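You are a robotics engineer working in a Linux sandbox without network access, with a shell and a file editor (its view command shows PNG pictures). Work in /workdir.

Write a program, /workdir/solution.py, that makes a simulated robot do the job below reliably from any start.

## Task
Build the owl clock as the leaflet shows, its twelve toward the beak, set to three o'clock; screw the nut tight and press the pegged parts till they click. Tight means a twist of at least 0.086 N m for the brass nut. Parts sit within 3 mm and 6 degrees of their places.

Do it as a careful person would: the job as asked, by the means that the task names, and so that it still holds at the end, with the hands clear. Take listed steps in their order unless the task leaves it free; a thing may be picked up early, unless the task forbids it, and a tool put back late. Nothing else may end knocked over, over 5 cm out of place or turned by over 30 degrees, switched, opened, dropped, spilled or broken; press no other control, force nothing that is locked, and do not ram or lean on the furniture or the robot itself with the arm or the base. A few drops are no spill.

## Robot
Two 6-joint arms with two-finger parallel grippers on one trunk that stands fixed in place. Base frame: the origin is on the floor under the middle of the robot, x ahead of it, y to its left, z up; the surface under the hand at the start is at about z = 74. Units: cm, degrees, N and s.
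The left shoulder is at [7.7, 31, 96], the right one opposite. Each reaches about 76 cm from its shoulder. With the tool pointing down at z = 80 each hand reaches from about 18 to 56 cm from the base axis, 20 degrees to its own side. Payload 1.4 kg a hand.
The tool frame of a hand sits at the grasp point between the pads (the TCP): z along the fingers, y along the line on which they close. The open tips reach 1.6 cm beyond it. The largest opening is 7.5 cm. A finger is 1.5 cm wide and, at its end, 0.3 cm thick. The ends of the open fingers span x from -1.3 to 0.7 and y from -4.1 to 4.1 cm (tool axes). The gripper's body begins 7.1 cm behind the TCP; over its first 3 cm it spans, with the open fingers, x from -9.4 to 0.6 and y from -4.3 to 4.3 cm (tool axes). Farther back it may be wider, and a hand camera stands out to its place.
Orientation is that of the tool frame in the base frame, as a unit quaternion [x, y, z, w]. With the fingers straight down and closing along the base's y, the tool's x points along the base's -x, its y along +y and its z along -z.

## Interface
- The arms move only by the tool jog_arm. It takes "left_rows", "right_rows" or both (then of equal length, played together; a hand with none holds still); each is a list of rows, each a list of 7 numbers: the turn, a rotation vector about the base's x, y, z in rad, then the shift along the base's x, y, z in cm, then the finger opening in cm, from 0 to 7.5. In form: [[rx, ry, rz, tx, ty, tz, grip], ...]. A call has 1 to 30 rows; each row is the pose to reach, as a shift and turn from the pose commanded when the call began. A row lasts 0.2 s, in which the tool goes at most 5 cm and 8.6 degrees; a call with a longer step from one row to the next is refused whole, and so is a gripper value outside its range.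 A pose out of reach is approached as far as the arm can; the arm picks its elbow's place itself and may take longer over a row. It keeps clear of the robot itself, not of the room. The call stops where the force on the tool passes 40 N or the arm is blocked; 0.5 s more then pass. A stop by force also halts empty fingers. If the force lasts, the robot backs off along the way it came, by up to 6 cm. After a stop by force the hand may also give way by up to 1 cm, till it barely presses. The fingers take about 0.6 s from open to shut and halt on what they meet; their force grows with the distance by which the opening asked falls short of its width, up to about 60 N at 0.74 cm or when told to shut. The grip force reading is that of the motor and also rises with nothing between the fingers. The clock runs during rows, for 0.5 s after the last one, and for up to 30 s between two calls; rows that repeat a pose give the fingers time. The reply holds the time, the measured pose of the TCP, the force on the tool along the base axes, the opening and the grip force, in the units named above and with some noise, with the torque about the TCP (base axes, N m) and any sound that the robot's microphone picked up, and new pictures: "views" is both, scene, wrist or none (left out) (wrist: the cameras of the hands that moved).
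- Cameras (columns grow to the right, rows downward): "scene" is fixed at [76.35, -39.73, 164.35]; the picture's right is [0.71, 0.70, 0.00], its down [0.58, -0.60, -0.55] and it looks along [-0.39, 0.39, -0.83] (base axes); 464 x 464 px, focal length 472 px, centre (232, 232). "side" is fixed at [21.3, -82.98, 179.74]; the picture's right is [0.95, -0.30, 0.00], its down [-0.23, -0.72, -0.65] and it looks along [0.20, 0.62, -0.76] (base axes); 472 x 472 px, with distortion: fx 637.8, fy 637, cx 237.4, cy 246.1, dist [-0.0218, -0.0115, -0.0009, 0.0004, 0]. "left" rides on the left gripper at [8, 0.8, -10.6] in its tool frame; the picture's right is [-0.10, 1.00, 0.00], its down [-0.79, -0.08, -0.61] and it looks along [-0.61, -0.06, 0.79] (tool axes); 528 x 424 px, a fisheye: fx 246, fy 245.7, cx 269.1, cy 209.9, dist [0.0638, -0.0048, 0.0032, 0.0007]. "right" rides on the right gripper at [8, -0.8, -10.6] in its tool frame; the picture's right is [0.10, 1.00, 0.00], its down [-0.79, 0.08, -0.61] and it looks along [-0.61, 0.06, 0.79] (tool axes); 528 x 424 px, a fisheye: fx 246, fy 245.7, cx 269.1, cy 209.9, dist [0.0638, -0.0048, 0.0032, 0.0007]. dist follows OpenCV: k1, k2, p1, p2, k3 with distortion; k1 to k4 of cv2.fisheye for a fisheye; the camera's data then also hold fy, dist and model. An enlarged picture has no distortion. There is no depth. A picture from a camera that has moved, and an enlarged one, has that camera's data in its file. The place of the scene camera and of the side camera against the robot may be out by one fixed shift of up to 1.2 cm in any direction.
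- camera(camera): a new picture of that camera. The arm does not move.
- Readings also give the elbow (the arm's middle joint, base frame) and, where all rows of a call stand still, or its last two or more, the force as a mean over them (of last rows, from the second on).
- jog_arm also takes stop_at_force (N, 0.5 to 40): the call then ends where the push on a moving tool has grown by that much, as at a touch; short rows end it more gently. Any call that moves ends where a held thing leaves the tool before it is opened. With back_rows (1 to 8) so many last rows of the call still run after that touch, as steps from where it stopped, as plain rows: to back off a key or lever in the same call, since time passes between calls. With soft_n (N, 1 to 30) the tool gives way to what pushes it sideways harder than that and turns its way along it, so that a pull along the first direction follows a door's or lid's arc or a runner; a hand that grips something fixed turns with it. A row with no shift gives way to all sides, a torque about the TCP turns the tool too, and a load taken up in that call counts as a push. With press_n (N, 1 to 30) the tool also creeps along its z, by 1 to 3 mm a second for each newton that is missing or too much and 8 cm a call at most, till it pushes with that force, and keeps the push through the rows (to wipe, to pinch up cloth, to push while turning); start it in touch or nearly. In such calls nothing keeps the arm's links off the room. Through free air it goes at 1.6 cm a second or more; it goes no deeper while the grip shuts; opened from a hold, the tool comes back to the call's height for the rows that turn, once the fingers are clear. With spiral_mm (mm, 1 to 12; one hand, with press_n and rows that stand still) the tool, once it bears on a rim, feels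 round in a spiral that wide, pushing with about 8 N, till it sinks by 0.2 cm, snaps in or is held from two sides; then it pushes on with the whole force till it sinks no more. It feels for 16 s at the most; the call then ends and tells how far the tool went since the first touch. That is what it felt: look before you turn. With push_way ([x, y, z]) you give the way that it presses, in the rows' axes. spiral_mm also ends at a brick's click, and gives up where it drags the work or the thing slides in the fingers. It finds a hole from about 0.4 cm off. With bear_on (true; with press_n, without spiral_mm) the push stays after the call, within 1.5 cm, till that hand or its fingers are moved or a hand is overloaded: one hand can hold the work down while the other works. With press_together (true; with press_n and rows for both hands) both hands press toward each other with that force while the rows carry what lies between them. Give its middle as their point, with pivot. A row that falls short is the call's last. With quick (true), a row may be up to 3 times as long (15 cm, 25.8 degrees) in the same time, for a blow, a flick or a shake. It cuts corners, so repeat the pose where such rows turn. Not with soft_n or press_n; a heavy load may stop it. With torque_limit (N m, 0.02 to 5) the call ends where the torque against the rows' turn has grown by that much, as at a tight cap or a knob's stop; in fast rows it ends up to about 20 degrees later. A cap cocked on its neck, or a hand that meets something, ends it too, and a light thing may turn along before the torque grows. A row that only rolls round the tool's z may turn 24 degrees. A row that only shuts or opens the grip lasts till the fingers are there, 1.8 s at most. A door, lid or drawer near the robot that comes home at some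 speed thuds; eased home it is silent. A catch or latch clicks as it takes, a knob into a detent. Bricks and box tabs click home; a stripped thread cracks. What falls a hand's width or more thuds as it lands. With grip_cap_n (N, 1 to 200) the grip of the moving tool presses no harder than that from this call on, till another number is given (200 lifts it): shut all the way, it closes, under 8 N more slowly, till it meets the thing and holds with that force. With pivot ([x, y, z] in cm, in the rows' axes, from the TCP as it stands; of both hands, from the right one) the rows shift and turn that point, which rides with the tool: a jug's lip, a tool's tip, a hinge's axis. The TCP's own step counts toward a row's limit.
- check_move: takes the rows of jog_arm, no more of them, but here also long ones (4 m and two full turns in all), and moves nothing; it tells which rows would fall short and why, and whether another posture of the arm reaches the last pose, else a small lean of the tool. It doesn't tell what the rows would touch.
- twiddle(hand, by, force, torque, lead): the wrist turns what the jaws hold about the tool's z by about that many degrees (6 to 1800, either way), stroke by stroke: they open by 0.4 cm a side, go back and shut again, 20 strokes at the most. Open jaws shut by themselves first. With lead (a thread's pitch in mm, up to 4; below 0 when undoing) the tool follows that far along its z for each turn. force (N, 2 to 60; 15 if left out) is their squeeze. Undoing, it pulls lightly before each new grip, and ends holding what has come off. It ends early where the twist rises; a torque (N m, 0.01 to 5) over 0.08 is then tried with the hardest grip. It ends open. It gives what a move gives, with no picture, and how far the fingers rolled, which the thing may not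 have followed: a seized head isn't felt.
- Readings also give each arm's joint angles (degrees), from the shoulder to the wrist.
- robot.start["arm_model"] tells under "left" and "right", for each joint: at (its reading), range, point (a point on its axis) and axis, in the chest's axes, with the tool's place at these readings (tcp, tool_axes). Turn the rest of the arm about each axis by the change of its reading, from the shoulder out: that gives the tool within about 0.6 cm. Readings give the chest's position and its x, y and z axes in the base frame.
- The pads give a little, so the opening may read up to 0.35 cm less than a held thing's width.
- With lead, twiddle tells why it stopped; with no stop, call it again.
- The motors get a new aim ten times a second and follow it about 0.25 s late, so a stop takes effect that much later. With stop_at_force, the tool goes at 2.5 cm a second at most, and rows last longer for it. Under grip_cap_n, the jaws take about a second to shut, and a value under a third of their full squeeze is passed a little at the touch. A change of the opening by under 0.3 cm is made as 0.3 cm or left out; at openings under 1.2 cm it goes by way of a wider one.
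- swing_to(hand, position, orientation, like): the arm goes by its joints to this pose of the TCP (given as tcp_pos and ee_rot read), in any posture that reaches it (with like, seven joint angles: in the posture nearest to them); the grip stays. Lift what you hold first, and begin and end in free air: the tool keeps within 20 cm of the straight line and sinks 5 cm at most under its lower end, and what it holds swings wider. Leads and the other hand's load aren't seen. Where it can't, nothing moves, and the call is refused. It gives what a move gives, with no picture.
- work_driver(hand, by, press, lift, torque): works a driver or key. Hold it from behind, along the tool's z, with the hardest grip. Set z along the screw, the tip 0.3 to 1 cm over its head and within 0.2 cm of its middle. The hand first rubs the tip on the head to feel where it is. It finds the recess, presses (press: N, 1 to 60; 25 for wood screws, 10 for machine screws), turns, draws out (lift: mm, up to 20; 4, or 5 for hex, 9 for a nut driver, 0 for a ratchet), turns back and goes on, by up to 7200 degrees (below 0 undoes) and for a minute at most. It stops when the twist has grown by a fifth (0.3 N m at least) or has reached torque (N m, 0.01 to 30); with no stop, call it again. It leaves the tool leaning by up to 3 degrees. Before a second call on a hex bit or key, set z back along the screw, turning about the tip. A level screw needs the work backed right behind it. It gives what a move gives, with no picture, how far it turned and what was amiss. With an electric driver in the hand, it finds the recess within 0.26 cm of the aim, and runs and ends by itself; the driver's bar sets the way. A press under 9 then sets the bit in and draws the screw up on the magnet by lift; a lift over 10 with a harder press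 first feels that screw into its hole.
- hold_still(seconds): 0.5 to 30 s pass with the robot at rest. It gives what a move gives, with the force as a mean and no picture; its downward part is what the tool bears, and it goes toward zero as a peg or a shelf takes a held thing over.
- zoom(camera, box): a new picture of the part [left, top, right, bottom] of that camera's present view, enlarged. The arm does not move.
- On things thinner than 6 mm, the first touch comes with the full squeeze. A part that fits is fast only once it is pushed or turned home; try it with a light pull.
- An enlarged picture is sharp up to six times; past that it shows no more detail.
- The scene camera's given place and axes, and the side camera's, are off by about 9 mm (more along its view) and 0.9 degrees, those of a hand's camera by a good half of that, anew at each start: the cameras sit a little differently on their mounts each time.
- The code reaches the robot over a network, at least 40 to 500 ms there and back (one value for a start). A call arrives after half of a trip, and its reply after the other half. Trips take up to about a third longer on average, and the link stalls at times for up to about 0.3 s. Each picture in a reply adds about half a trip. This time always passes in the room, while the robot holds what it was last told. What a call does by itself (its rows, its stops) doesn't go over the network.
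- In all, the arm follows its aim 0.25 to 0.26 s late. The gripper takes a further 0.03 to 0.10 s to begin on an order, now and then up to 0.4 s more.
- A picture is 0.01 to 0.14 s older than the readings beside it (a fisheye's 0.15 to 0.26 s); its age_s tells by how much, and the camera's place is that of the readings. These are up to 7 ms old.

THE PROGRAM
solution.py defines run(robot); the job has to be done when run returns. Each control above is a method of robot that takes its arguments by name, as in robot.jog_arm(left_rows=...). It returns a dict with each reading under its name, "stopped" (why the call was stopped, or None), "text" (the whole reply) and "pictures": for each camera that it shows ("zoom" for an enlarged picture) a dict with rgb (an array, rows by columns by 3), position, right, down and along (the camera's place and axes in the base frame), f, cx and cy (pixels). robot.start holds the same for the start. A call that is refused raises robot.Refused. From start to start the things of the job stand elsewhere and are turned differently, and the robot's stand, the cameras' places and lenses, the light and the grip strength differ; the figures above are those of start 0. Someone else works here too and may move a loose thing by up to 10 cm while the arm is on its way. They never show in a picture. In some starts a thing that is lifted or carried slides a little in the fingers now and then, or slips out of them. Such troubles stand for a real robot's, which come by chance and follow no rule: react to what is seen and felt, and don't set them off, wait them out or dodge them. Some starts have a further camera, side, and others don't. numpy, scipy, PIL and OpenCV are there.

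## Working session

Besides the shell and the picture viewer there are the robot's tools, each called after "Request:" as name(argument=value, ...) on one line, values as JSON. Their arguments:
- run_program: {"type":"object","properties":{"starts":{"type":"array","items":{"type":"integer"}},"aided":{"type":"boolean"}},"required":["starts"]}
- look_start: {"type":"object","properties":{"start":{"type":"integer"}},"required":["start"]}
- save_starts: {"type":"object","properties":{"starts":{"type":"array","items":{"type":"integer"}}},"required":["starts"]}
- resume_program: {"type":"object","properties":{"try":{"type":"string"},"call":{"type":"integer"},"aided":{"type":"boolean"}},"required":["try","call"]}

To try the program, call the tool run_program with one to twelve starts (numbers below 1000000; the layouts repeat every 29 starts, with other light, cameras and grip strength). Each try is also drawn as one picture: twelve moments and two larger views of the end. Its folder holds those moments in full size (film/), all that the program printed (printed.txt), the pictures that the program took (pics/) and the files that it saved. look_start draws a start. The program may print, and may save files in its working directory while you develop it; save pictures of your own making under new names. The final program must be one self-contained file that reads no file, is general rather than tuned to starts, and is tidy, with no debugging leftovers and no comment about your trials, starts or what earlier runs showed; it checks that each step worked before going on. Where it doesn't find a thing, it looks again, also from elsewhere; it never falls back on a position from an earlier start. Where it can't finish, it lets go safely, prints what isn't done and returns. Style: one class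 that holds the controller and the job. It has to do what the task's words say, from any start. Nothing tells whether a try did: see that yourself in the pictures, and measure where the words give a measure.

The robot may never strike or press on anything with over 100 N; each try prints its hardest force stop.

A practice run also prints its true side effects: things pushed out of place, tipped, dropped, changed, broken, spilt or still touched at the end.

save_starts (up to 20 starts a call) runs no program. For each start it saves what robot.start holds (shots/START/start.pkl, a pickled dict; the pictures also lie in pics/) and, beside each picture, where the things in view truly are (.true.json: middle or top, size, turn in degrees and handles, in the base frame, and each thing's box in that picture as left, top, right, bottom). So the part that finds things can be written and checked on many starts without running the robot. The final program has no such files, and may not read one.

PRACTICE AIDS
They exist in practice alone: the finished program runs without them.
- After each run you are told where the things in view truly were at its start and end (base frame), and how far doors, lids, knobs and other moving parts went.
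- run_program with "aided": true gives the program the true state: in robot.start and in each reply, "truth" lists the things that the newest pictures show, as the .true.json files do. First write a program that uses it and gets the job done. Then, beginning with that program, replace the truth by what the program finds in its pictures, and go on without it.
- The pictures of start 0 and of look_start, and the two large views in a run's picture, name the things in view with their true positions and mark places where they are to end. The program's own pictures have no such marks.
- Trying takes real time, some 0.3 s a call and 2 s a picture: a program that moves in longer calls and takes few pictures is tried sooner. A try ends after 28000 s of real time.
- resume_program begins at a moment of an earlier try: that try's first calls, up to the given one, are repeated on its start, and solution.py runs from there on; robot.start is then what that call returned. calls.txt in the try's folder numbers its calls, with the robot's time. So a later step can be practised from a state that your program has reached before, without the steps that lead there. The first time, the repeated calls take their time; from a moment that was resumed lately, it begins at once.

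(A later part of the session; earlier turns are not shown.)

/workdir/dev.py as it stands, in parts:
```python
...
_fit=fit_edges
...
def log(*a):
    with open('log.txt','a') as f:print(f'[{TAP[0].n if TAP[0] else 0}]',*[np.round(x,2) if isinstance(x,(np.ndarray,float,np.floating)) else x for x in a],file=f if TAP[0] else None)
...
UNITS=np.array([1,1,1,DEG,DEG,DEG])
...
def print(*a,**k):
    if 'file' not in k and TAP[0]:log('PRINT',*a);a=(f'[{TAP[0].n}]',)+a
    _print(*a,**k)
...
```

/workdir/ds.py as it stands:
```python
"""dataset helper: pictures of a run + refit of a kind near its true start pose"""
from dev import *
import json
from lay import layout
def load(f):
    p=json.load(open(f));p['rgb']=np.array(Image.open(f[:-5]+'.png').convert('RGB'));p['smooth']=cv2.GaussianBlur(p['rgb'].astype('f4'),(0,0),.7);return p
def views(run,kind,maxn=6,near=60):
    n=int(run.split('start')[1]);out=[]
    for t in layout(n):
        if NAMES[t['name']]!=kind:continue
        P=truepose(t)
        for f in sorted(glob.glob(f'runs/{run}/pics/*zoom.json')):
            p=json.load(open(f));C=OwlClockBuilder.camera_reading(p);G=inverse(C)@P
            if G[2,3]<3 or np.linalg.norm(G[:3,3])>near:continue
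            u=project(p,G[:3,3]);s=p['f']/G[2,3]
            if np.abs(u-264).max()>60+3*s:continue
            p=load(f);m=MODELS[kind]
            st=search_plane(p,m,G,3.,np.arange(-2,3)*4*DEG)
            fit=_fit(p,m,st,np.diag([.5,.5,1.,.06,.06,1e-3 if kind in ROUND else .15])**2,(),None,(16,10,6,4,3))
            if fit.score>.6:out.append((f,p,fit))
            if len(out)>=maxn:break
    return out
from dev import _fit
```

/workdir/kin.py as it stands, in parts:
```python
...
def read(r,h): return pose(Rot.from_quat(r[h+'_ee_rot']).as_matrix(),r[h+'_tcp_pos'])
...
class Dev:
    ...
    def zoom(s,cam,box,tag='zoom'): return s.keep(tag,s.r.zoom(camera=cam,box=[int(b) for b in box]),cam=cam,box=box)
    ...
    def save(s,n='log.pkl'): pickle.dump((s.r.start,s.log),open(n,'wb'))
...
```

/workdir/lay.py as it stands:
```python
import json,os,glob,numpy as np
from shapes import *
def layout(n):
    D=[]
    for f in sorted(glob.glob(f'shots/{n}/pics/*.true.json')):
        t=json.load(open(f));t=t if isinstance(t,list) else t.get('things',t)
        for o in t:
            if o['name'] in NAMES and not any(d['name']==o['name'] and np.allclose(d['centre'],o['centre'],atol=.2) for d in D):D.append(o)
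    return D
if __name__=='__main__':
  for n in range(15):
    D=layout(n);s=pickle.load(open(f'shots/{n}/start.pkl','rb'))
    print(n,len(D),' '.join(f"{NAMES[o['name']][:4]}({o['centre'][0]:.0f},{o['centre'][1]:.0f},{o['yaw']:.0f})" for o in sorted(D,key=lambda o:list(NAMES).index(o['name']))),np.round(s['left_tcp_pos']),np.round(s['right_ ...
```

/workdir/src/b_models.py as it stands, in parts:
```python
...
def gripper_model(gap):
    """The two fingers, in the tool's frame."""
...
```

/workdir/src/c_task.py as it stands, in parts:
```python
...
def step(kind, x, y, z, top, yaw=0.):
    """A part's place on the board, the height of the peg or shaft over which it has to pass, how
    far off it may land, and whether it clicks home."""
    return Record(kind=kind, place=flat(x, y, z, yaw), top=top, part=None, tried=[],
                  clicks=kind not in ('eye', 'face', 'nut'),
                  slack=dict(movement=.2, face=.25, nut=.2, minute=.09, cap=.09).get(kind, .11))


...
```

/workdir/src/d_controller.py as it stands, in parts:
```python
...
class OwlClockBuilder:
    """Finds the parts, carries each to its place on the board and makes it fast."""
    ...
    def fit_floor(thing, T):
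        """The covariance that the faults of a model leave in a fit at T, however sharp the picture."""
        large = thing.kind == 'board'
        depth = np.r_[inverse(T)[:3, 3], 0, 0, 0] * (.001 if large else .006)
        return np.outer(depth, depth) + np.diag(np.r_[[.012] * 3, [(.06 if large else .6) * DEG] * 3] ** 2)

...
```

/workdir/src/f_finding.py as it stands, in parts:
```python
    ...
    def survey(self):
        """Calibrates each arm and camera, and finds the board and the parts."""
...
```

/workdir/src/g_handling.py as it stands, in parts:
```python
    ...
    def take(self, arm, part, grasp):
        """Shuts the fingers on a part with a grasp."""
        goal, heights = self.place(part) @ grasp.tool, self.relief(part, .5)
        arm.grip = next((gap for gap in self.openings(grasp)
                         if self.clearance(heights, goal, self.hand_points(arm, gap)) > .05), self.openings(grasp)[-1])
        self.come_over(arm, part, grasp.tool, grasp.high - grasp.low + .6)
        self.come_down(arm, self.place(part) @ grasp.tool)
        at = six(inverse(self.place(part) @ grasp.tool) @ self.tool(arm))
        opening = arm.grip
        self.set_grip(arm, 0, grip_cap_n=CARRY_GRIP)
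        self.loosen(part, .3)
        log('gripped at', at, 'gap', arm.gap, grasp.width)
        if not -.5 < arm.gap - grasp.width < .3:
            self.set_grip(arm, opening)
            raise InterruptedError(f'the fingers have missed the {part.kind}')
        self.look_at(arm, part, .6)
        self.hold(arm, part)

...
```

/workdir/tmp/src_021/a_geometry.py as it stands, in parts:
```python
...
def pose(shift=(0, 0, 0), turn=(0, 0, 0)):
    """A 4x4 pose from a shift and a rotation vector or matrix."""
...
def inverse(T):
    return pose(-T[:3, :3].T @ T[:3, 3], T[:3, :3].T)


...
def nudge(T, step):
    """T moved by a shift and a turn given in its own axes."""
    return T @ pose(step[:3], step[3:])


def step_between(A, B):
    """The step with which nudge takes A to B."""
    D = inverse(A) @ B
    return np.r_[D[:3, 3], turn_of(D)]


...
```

View /workdir/tmp/m.png

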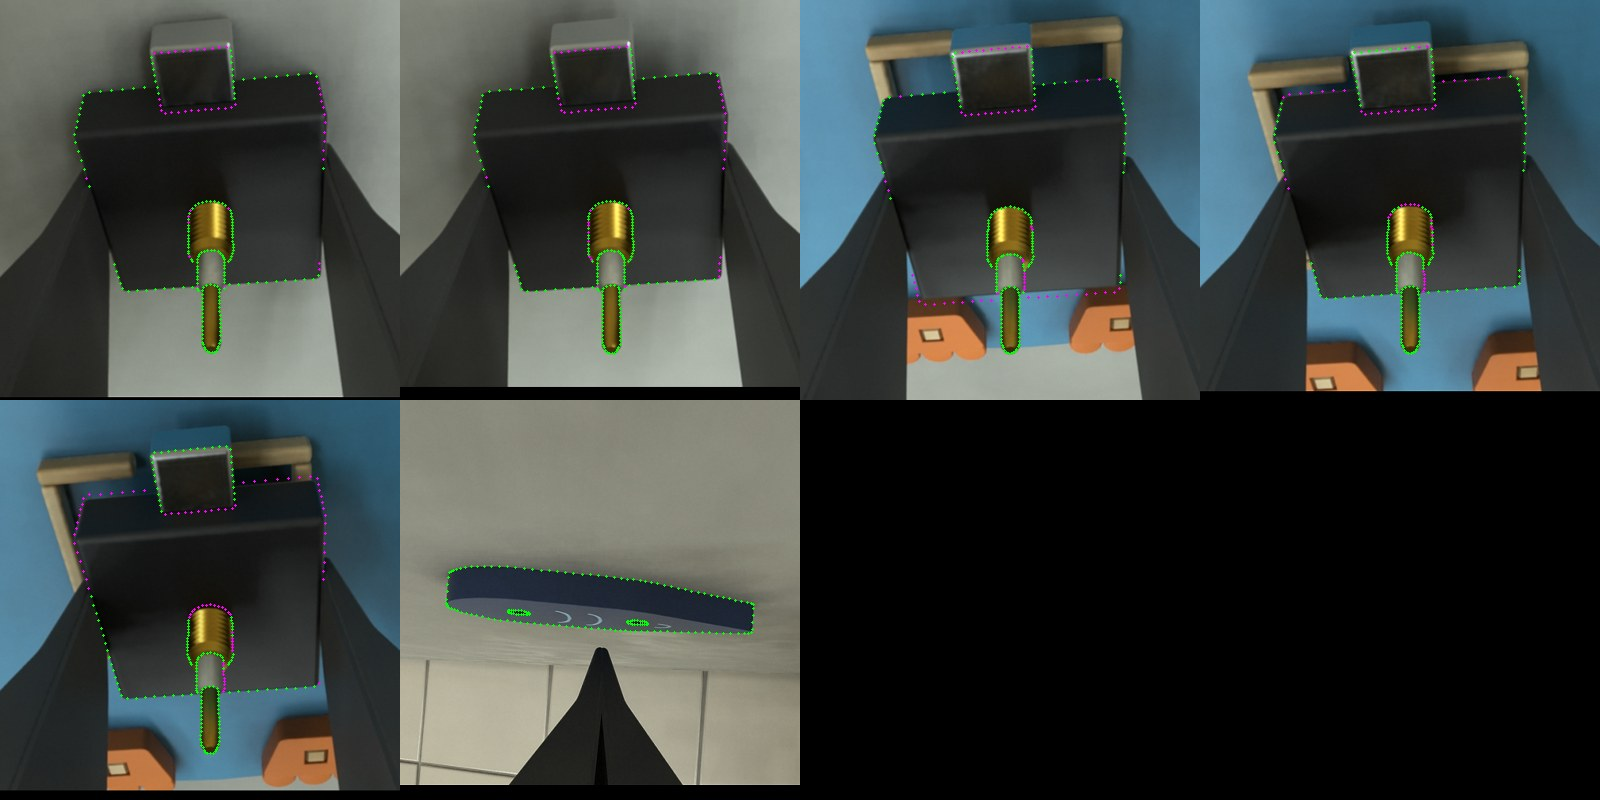

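```bash
cd /workdir && cat > same.py <<'E'
"""same.py run callA callB : zoom pictures between two calls in one fixed view"""
from ds import *
run,a,b=sys.argv[1],int(sys.argv[2]),int(sys.argv[3]);half=float(sys.argv[4]) if len(sys.argv)>4 else .3
calls=[l.split() for l in open(f'runs/{run}/calls.txt') if l[0].isdigit()]
zooms=[int(c[0]) for c in calls if c[-1]=='zoom'];files=sorted(glob.glob(f'runs/{run}/pics/*zoom.json'),key=lambda f:int(os.path.basename(f).split('_')[0]))
print(len(zooms),len(files));out=[]
for n,f in zip(zooms,files):
    if a<=n<=b:
        p=load(f);F=200/half;k=F/p['f'];c=(200-F*.0,200-F*.0)
        im=cv2.warpAffine(p['rgb'],np.array([[k,0,c[0]-k*p['cx']],[0,k,c[1]-k*p['cy']]]),(400,400),flags=cv2.INTER_CUBIC)
        im=(255*(im/255)**.6).astype('u1')
        for y in range(0,400,50):im[y,::4]=(255,255,0)
        for x in range(0,400,50):im[::4,x]=(255,255,0)
        cv2.putText(im,str(n),(5,20),0,.6,(255,0,0),2);out.append(im)
while len(out)%4:out.append(out[0]*0)
Image.fromarray(np.vstack([np.hstack(out[i:i+4]) for i in range(0,len(out),4)])).save('tmp/m.png')
E
python3 same.py 027_start4 466 481 .36; grep -h SLID runs/02[57]*/log.txt | cut -c1-120; python3 - <<'E'
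import re,glob,numpy as np
R=[]
for f in sorted(glob.glob('/workdir/runs/027*/notes.txt')):
    for l in open(f):
        m=re.match(r'\[(\d+)\] look \[(\S+), (\S+)\] \[(.*)\]',l)
        if m:R.append([float(m[2])]+list(map(float,m[4].split())))
R=np.array(R);print(len(R),np.percentile(np.abs(R),[10,50,90,99],axis=0).round(2))
E
```

```text
143 143
[167] SLID wing [ 0.38 -0.01 -0.01 -0.44  0.61 -0.17] 0.75
[480] SLID movement [-0.02 -0.   -0.35  0.17  0.49 -0.28] 0.8
95 [[0.69 0.   0.   0.   0.03 0.02 0.  ]
 [0.87 0.   0.01 0.02 0.2  0.17 0.02]
 [0.98 0.02 0.04 0.04 0.76 0.59 0.18]
 [1.   0.03 0.05 0.13 1.6  0.91 0.5 ]]
```

View /workdir/tmp/m.png

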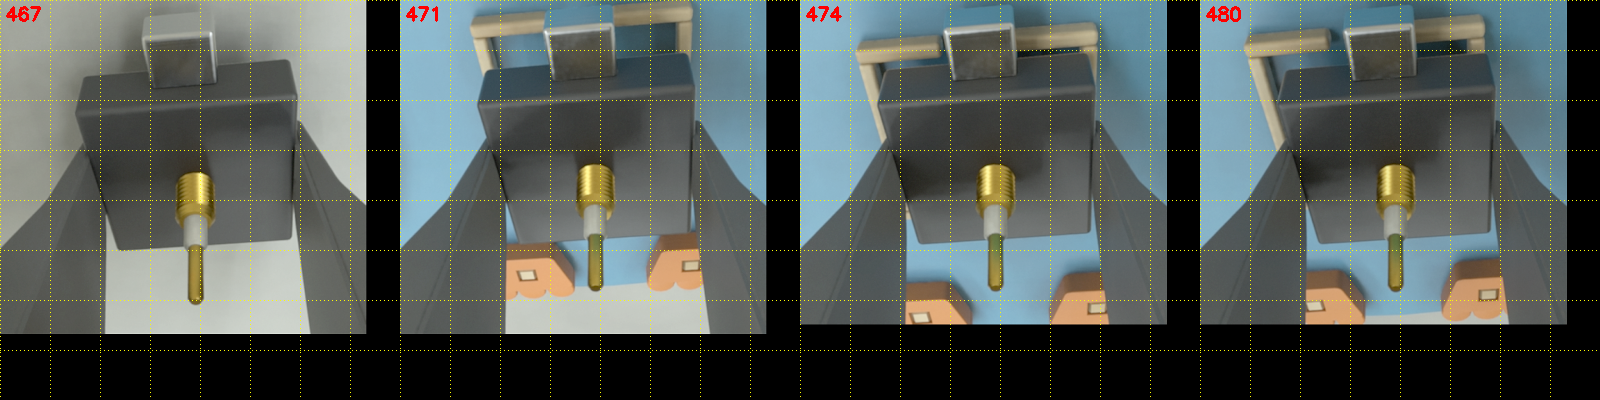

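```bash
cd /workdir && cat > t10.py <<'E'
"""held-part hypotheses on logged pictures"""
from ds import *
class R0:start={};Refused=Exception
def zoomfiles(run):
    calls=[l.split() for l in open(f'runs/{run}/calls.txt') if l[0].isdigit()]
    return dict(zip([int(c[0]) for c in calls if c[-1]=='zoom'],sorted(glob.glob(f'runs/{run}/pics/*zoom.json'),key=lambda f:int(os.path.basename(f).split('_')[0]))))
for run in sys.argv[1:]:
    d,start,n=pickle.load(open(f'runs/{run}/survey.pkl','rb'));Z=zoomfiles(run)
    looks=[int(re.match(r'\[(\d+)',l)[1]) for l in open(f'runs/{run}/notes.txt') if ' look ' in l]
    L=open(f'runs/{run}/log.txt').read().splitlines();plans=[(int(m[1]),m) for l in L if (m:=re.match(r'\[(\d+)\] plan (\w+) (\w+) ([\d.]+)',l))]
    for l in L:
        if 'gripped at' in l:gap=float(l.split('gap')[1].split()[0])
        m=re.match(r'\[(\d+)\] lifted \[(.*?)\]',l)
        if not m:continue
        c=int(m[1]);pl=[p for k,p in plans if k<c][-1];nxt=min([k for k,p in plans if k>c]+[9999]);kind=pl[2];arm=d['arms'][HANDS.index(pl[3])]
        v=np.array(m[2].split(),float)*UNITS;D=pose(v[:3],v[3:]);H=inverse(arm.mount);scr=[(gripper_model(gap),H,.1),(GRIPPER_BODY,H,.3)];M=MODELS[kind]
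        p=load(Z[c]);gs=[g for g in GRASPS[kind] if abs(g.lean/DEG-float(pl[4]))<.1]
        if kind in ROUND:gs=gs[:1]
        g=max(gs,key=lambda g:_fit(p,M,H@inverse(g.tool)@D,np.diag([.03]*3+[.01]*3)**2,scr,None,(4,3)).score)
        taken=inverse(g.tool)@D;G=H@taken;tp=np.kron(np.eye(2),taken[:3,:3].T);floor=OwlClockBuilder.fit_floor(Record(kind=kind),G);row=[]
        for k in [c]+[x for x in looks if c<x<nxt][:3]:
            p=load(Z[k]);out=[]
            for sp in (HELD_SPREAD,SLID_SPREAD):
                F=tp@np.diag(sp**2)@tp.T+floor/2
                if kind in ROUND:F[5]=F[:,5]=[0,0,0,0,0,1e-8]
                st=[taken] if sp is HELD_SPREAD else [pose((x,0,z),(0,t*DEG,0))@taken for x in(-.4,0,.4) for z in(0,.4) for t in(0,)]
                f=max((_fit(p,M,G,F+floor,scr,H@s,(4,3) if sp is HELD_SPREAD else (16,10,6,4,3)) for s in st),key=lambda f:f.score)
                W=np.linalg.inv(F+floor);e=step_between(inverse(taken),inverse(nudge(taken,F@W@f.step)))/UNITS
                out.append(f"{f.score:.2f}/{f.step@W@f.step:.0f}"+(f" x{e[0]:.2f} z{e[2]:.2f} p{e[4]:.0f}" if sp is SLID_SPREAD else ''))
            row.append('>'.join(out))
        print(c,kind[:4],' | '.join(row).replace('0.','.'))
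E
python3 t10.py 027_start4 027_start7
```

```text
Traceback (most recent call last):
  File "/workdir/t10.py", line 19, in <module>
    g=max(gs,key=lambda g:_fit(p,M,H@inverse(g.tool)@D,np.diag([.03]*3+[.01]*3)**2,scr,None,(4,3)).score)
  File "/workdir/t10.py", line 19, in <lambda>
    g=max(gs,key=lambda g:_fit(p,M,H@inverse(g.tool)@D,np.diag([.03]*3+[.01]*3)**2,scr,None,(4,3)).score)
                          ^^^^
NameError: name '_fit' is not defined
```

```bash
cd /workdir && sed -i 's/^from ds import \*/from ds import *\nfrom dev import _fit/' t10.py && python3 t10.py 027_start4 027_start7
```

```text
102 wing .94/0>.94/0 x.02 z-.03 p0
124 wing .73/0>.72/0 x.00 z-.00 p0 | .89/0>.89/0 x-.01 z.01 p0 | .90/0>.90/0 x.00 z.01 p0
165 wing .81/0>.89/0 x.07 z-.11 p1
182 wing .93/0>.93/0 x.01 z-.03 p0 | .77/0>.77/0 x-.01 z-.00 p0 | .72/0>.70/0 x-.03 z.03 p-0
211 foot .97/0>.97/0 x.02 z-.01 p0 | .97/0>.95/0 x.00 z-.01 p0 | .99/0>.99/0 x-.01 z-.01 p0
239 foot .94/0>.94/0 x.01 z-.02 p0 | .84/0>.84/0 x-.00 z-.00 p0 | 1.00/0>1.00/0 x-.01 z-.00 p0
264 beak .97/1>.97/0 x.04 z-.09 p1
282 beak .97/1>.97/0 x.03 z-.06 p0 | .89/0>.89/0 x.01 z-.04 p1 | .91/1>.91/0 x.00 z-.04 p1 | .95/1>.95/0 x.01 z-.06 p1
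314 eye .64/16>.68/5 x-.10 z.12 p-0 | .65/17>.68/5 x-.12 z.19 p1 | .63/18>.62/5 x-.13 z.21 p1
337 eye .79/0>.79/0 x.03 z-.05 p0
354 eye .83/1>.82/0 x.02 z-.01 p-0 | .70/1>.70/0 x.02 z-.01 p0 | .78/1>.78/0 x.02 z-.01 p-0
376 pupi 1.00/1>1.00/0 x.06 z-.02 p-2
393 pupi .67/13>.88/5 x-.06 z.04 p-0 | .91/17>.91/5 x-.05 z.05 p-1 | .91/18>.91/6 x-.05 z.06 p-1
422 pupi .73/0>.73/0 x.02 z-.04 p-0
442 pupi .94/0>.94/0 x.02 z-.01 p-0 | 1.00/2>1.00/0 x-.03 z-.02 p-0 | .76/2>.78/0 x-.00 z-.05 p-1
467 move .79/1>.78/0 x.07 z-.10 p-1 | .36/2>.79/1 x-.02 z-.35 p1 | .37/3>.79/1 x-.04 z-.34 p1 | .40/2>.80/1 x-.02 z-.35 p0
89 wing .93/0>.93/0 x-.01 z.01 p0
107 wing .95/0>.96/0 x.03 z-.05 p0 | .84/0>.84/0 x.02 z-.04 p0 | .82/0>.82/0 x.02 z-.04 p0
137 wing .95/0>.95/0 x.02 z-.03 p0
163 wing .93/0>.94/0 x.02 z-.05 p0
181 wing .84/0>.84/0 x.02 z-.04 p0 | .79/0>.80/0 x.02 z-.05 p0 | .72/0>.72/0 x.02 z-.05 p0
210 foot .98/0>.98/0 x.00 z-.00 p-0 | .96/0>.96/0 x.00 z-.01 p-0 | .99/0>.98/0 x-.00 z-.01 p-0
237 foot .93/0>.93/0 x-.02 z.04 p0
255 foot 1.00/0>1.00/0 x.03 z-.03 p-0 | .90/1>.89/0 x.02 z.02 p-1 | .97/0>.97/0 x.02 z-.01 p-0
283 beak .90/1>.90/1 x-.00 z-.02 p1 | .90/1>.90/0 x-.01 z.00 p1 | .90/1>.90/0 x-.02 z.00 p1
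313 eye .61/13>.75/3 x-.12 z-.01 p-0
333 eye .76/0>.76/0 x.00 z-.02 p0 | .62/2>.62/0 x-.03 z.08 p1 | .63/2>.64/0 x-.03 z.08 p1
359 eye .68/3>.68/1 x-.04 z.04 p0
376 eye .75/3>.73/1 x.05 z.04 p0 | .70/2>.73/0 x-.00 z.11 p-2 | .77/2>.76/1 x.07 z-.03 p-0 | .77/2>.74/0 x.08 z-.02 p-0
413 pupi 1.00/0>1.00/0 x.04 z-.00 p-1
433 pupi .92/12>.96/3 x-.12 z.04 p1 | .92/12>.94/3 x-.10 z.01 p0 | .83/11>.75/3 x-.06 z-.05 p-0
464 pupi .91/0>.93/0 x-.01 z.02 p-1
481 pupi .89/9>.89/2 x-.03 z-.05 p-0 | .98/9>1.00/2 x-.00 z-.07 p-1 | .91/11>.90/2 x.01 z-.08 p-2 | .93/10>.88/2 x.01 z-.06 p-2
524 move .89/1>.85/0 x.07 z-.08 p-1 | .89/0>.92/0 x.06 z-.05 p-1 | .85/1>.86/0 x.07 z-.07 p-1
553 face .97/0>.97/0 x-.01 z-.02 p0 | .97/1>.97/0 x.00 z-.01 p0 | .97/1>.97/0 x-.00 z-.00 p0
579 nut .72/1>.70/1 x.02 z-.02 p-3
596 nut .87/2>.85/0 x-.11 z.05 p1 | .88/3>.87/1 x-.12 z.09 p0 | .87/2>.84/0 x-.11 z.06 p1
753 hour 1.00/3>1.00/1 x.12 z-.18 p1 | .85/2>.90/1 x.10 z-.15 p0 | .93/2>.91/1 x.11 z-.16 p1
781 minu .90/1>.94/2 x.06 z-.17 p2
797 minu .94/2>.93/1 x.10 z-.19 p1 | .94/3>.93/2 x.10 z-.19 p1 | .92/2>.92/2 x.09 z-.19 p1 | .90/2>.90/2 x.10 z-.20 p1
836 cap .97/1>.98/0 x-.03 z.01 p2
853 cap .95/0>1.00/2 x-.28 z.35 p8 | .95/0>.95/0 x.01 z-.00 p-1 | .84/1>.84/0 x-.08 z.10 p1
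```

```bash
cd /workdir && python3 - <<'E'
import re,glob,numpy as np
R={}
for f in sorted(glob.glob('/workdir/runs/02[57]*/log.txt')):
    for l in open(f):
        m=re.match(r'\[(\d+)\] dip (\w+) (\d+) (\d+) \[\s*(\S+)\s+(\S+?)\s*\] (\S+) (\S+)',l)
        if m and not(m[2]=='movement' and '025_start3' in f):R.setdefault(m[2],[]).append(float(m[8]))
for k,v in R.items():print(k,' '.join(f'{x:.2f}'.replace('0.','.') for x in sorted(v)))
E
grep -h " down " runs/027*/notes.txt | python3 -c "
import sys,re,numpy as np
a=np.array([re.search(r'down \[(.*)\]',l)[1].split() for l in sys.stdin],float);print(len(a),np.percentile(a[:,2],[2,10,50,90,98]))"; grep -h "slid " runs/027_start[37]/log.txt | sed -E 's/ +/ /g' | tr '\n' ' ' | cut -c1-1500
```

```text
wing -.01 .27 .28 .40 .43 .49 .51 .58 .60 .60 .60 .64 .71 .73 .75 .76
foot -.02 .00 -.00 .01 .01 .02 .02 .06 .07 .08 .10 .11 .51 .51 .52 .55 .56 .58 .59 .61 .64 .65 .67 .67 .68 .73
beak .07 .14 .16 .34 .35 .37 .40 .48 .70 .80
eye .03 .05 .06 .07 .08 .08 .09 .09 .09 .10 .10 .10 .10 .11 .11 .11 .11 .12 .12 .12 .12 .13 .14 .14 .14 .15 .15 .15 .16 .18 .18 .19 .36 .43 .53 .55 .55 .63 .68 .74 .86 .86 1.32 1.47 1.49 1.72
pupil .09 .09 .10 .10 .11 .12 .12 .12 .14 .14 .15 .15 .16 .17 .18 .18 .18 .18 .19 .42 .48 .58 .60 .64 .65 .66 .67 .67 .68 .70 .70 .75 .78
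movement -.08 .04 .04 .05 .11 .25 .47 .47 .48 .51 .51
face .63 .75 .75 .88 .91
nut .34 .69 .84 .85 .86
hour .09 .59 .62 .76 .85
minute .06 .07 .45 .50 .67
cap -.04 -.03 -.01 .04 .08 .44 .44 .47
124 [-0.4508 -0.227  -0.025   0.097   0.1354]
[304] slid [-0.12 -0.05 0.05] [348] slid [-0.08 -0.1 0.04] [484] slid [-0.02 0.01 -0.1 ] [506] slid [ 0.23 -0.05 -1.71] [507] slid [-0.04 0.1 -0.5 ] [645] slid [ 0.02 -0.1 -0.78] [646] slid [ 0.04 -0.06 -0.78] [682] slid [-0.08 0.02 -0.09] [344] slid [ 0.08 -0.05 -0.06] [398] slid [ 0.05 -0.12 -0.06] [562] slid [ 0. -0.12 0.07] [605] slid [ 0.09 0. -0.9 ] [764] slid [ 0.08 -0.04 -0.12] [819] slid [-0.06 -0.06 -0.07] 
```

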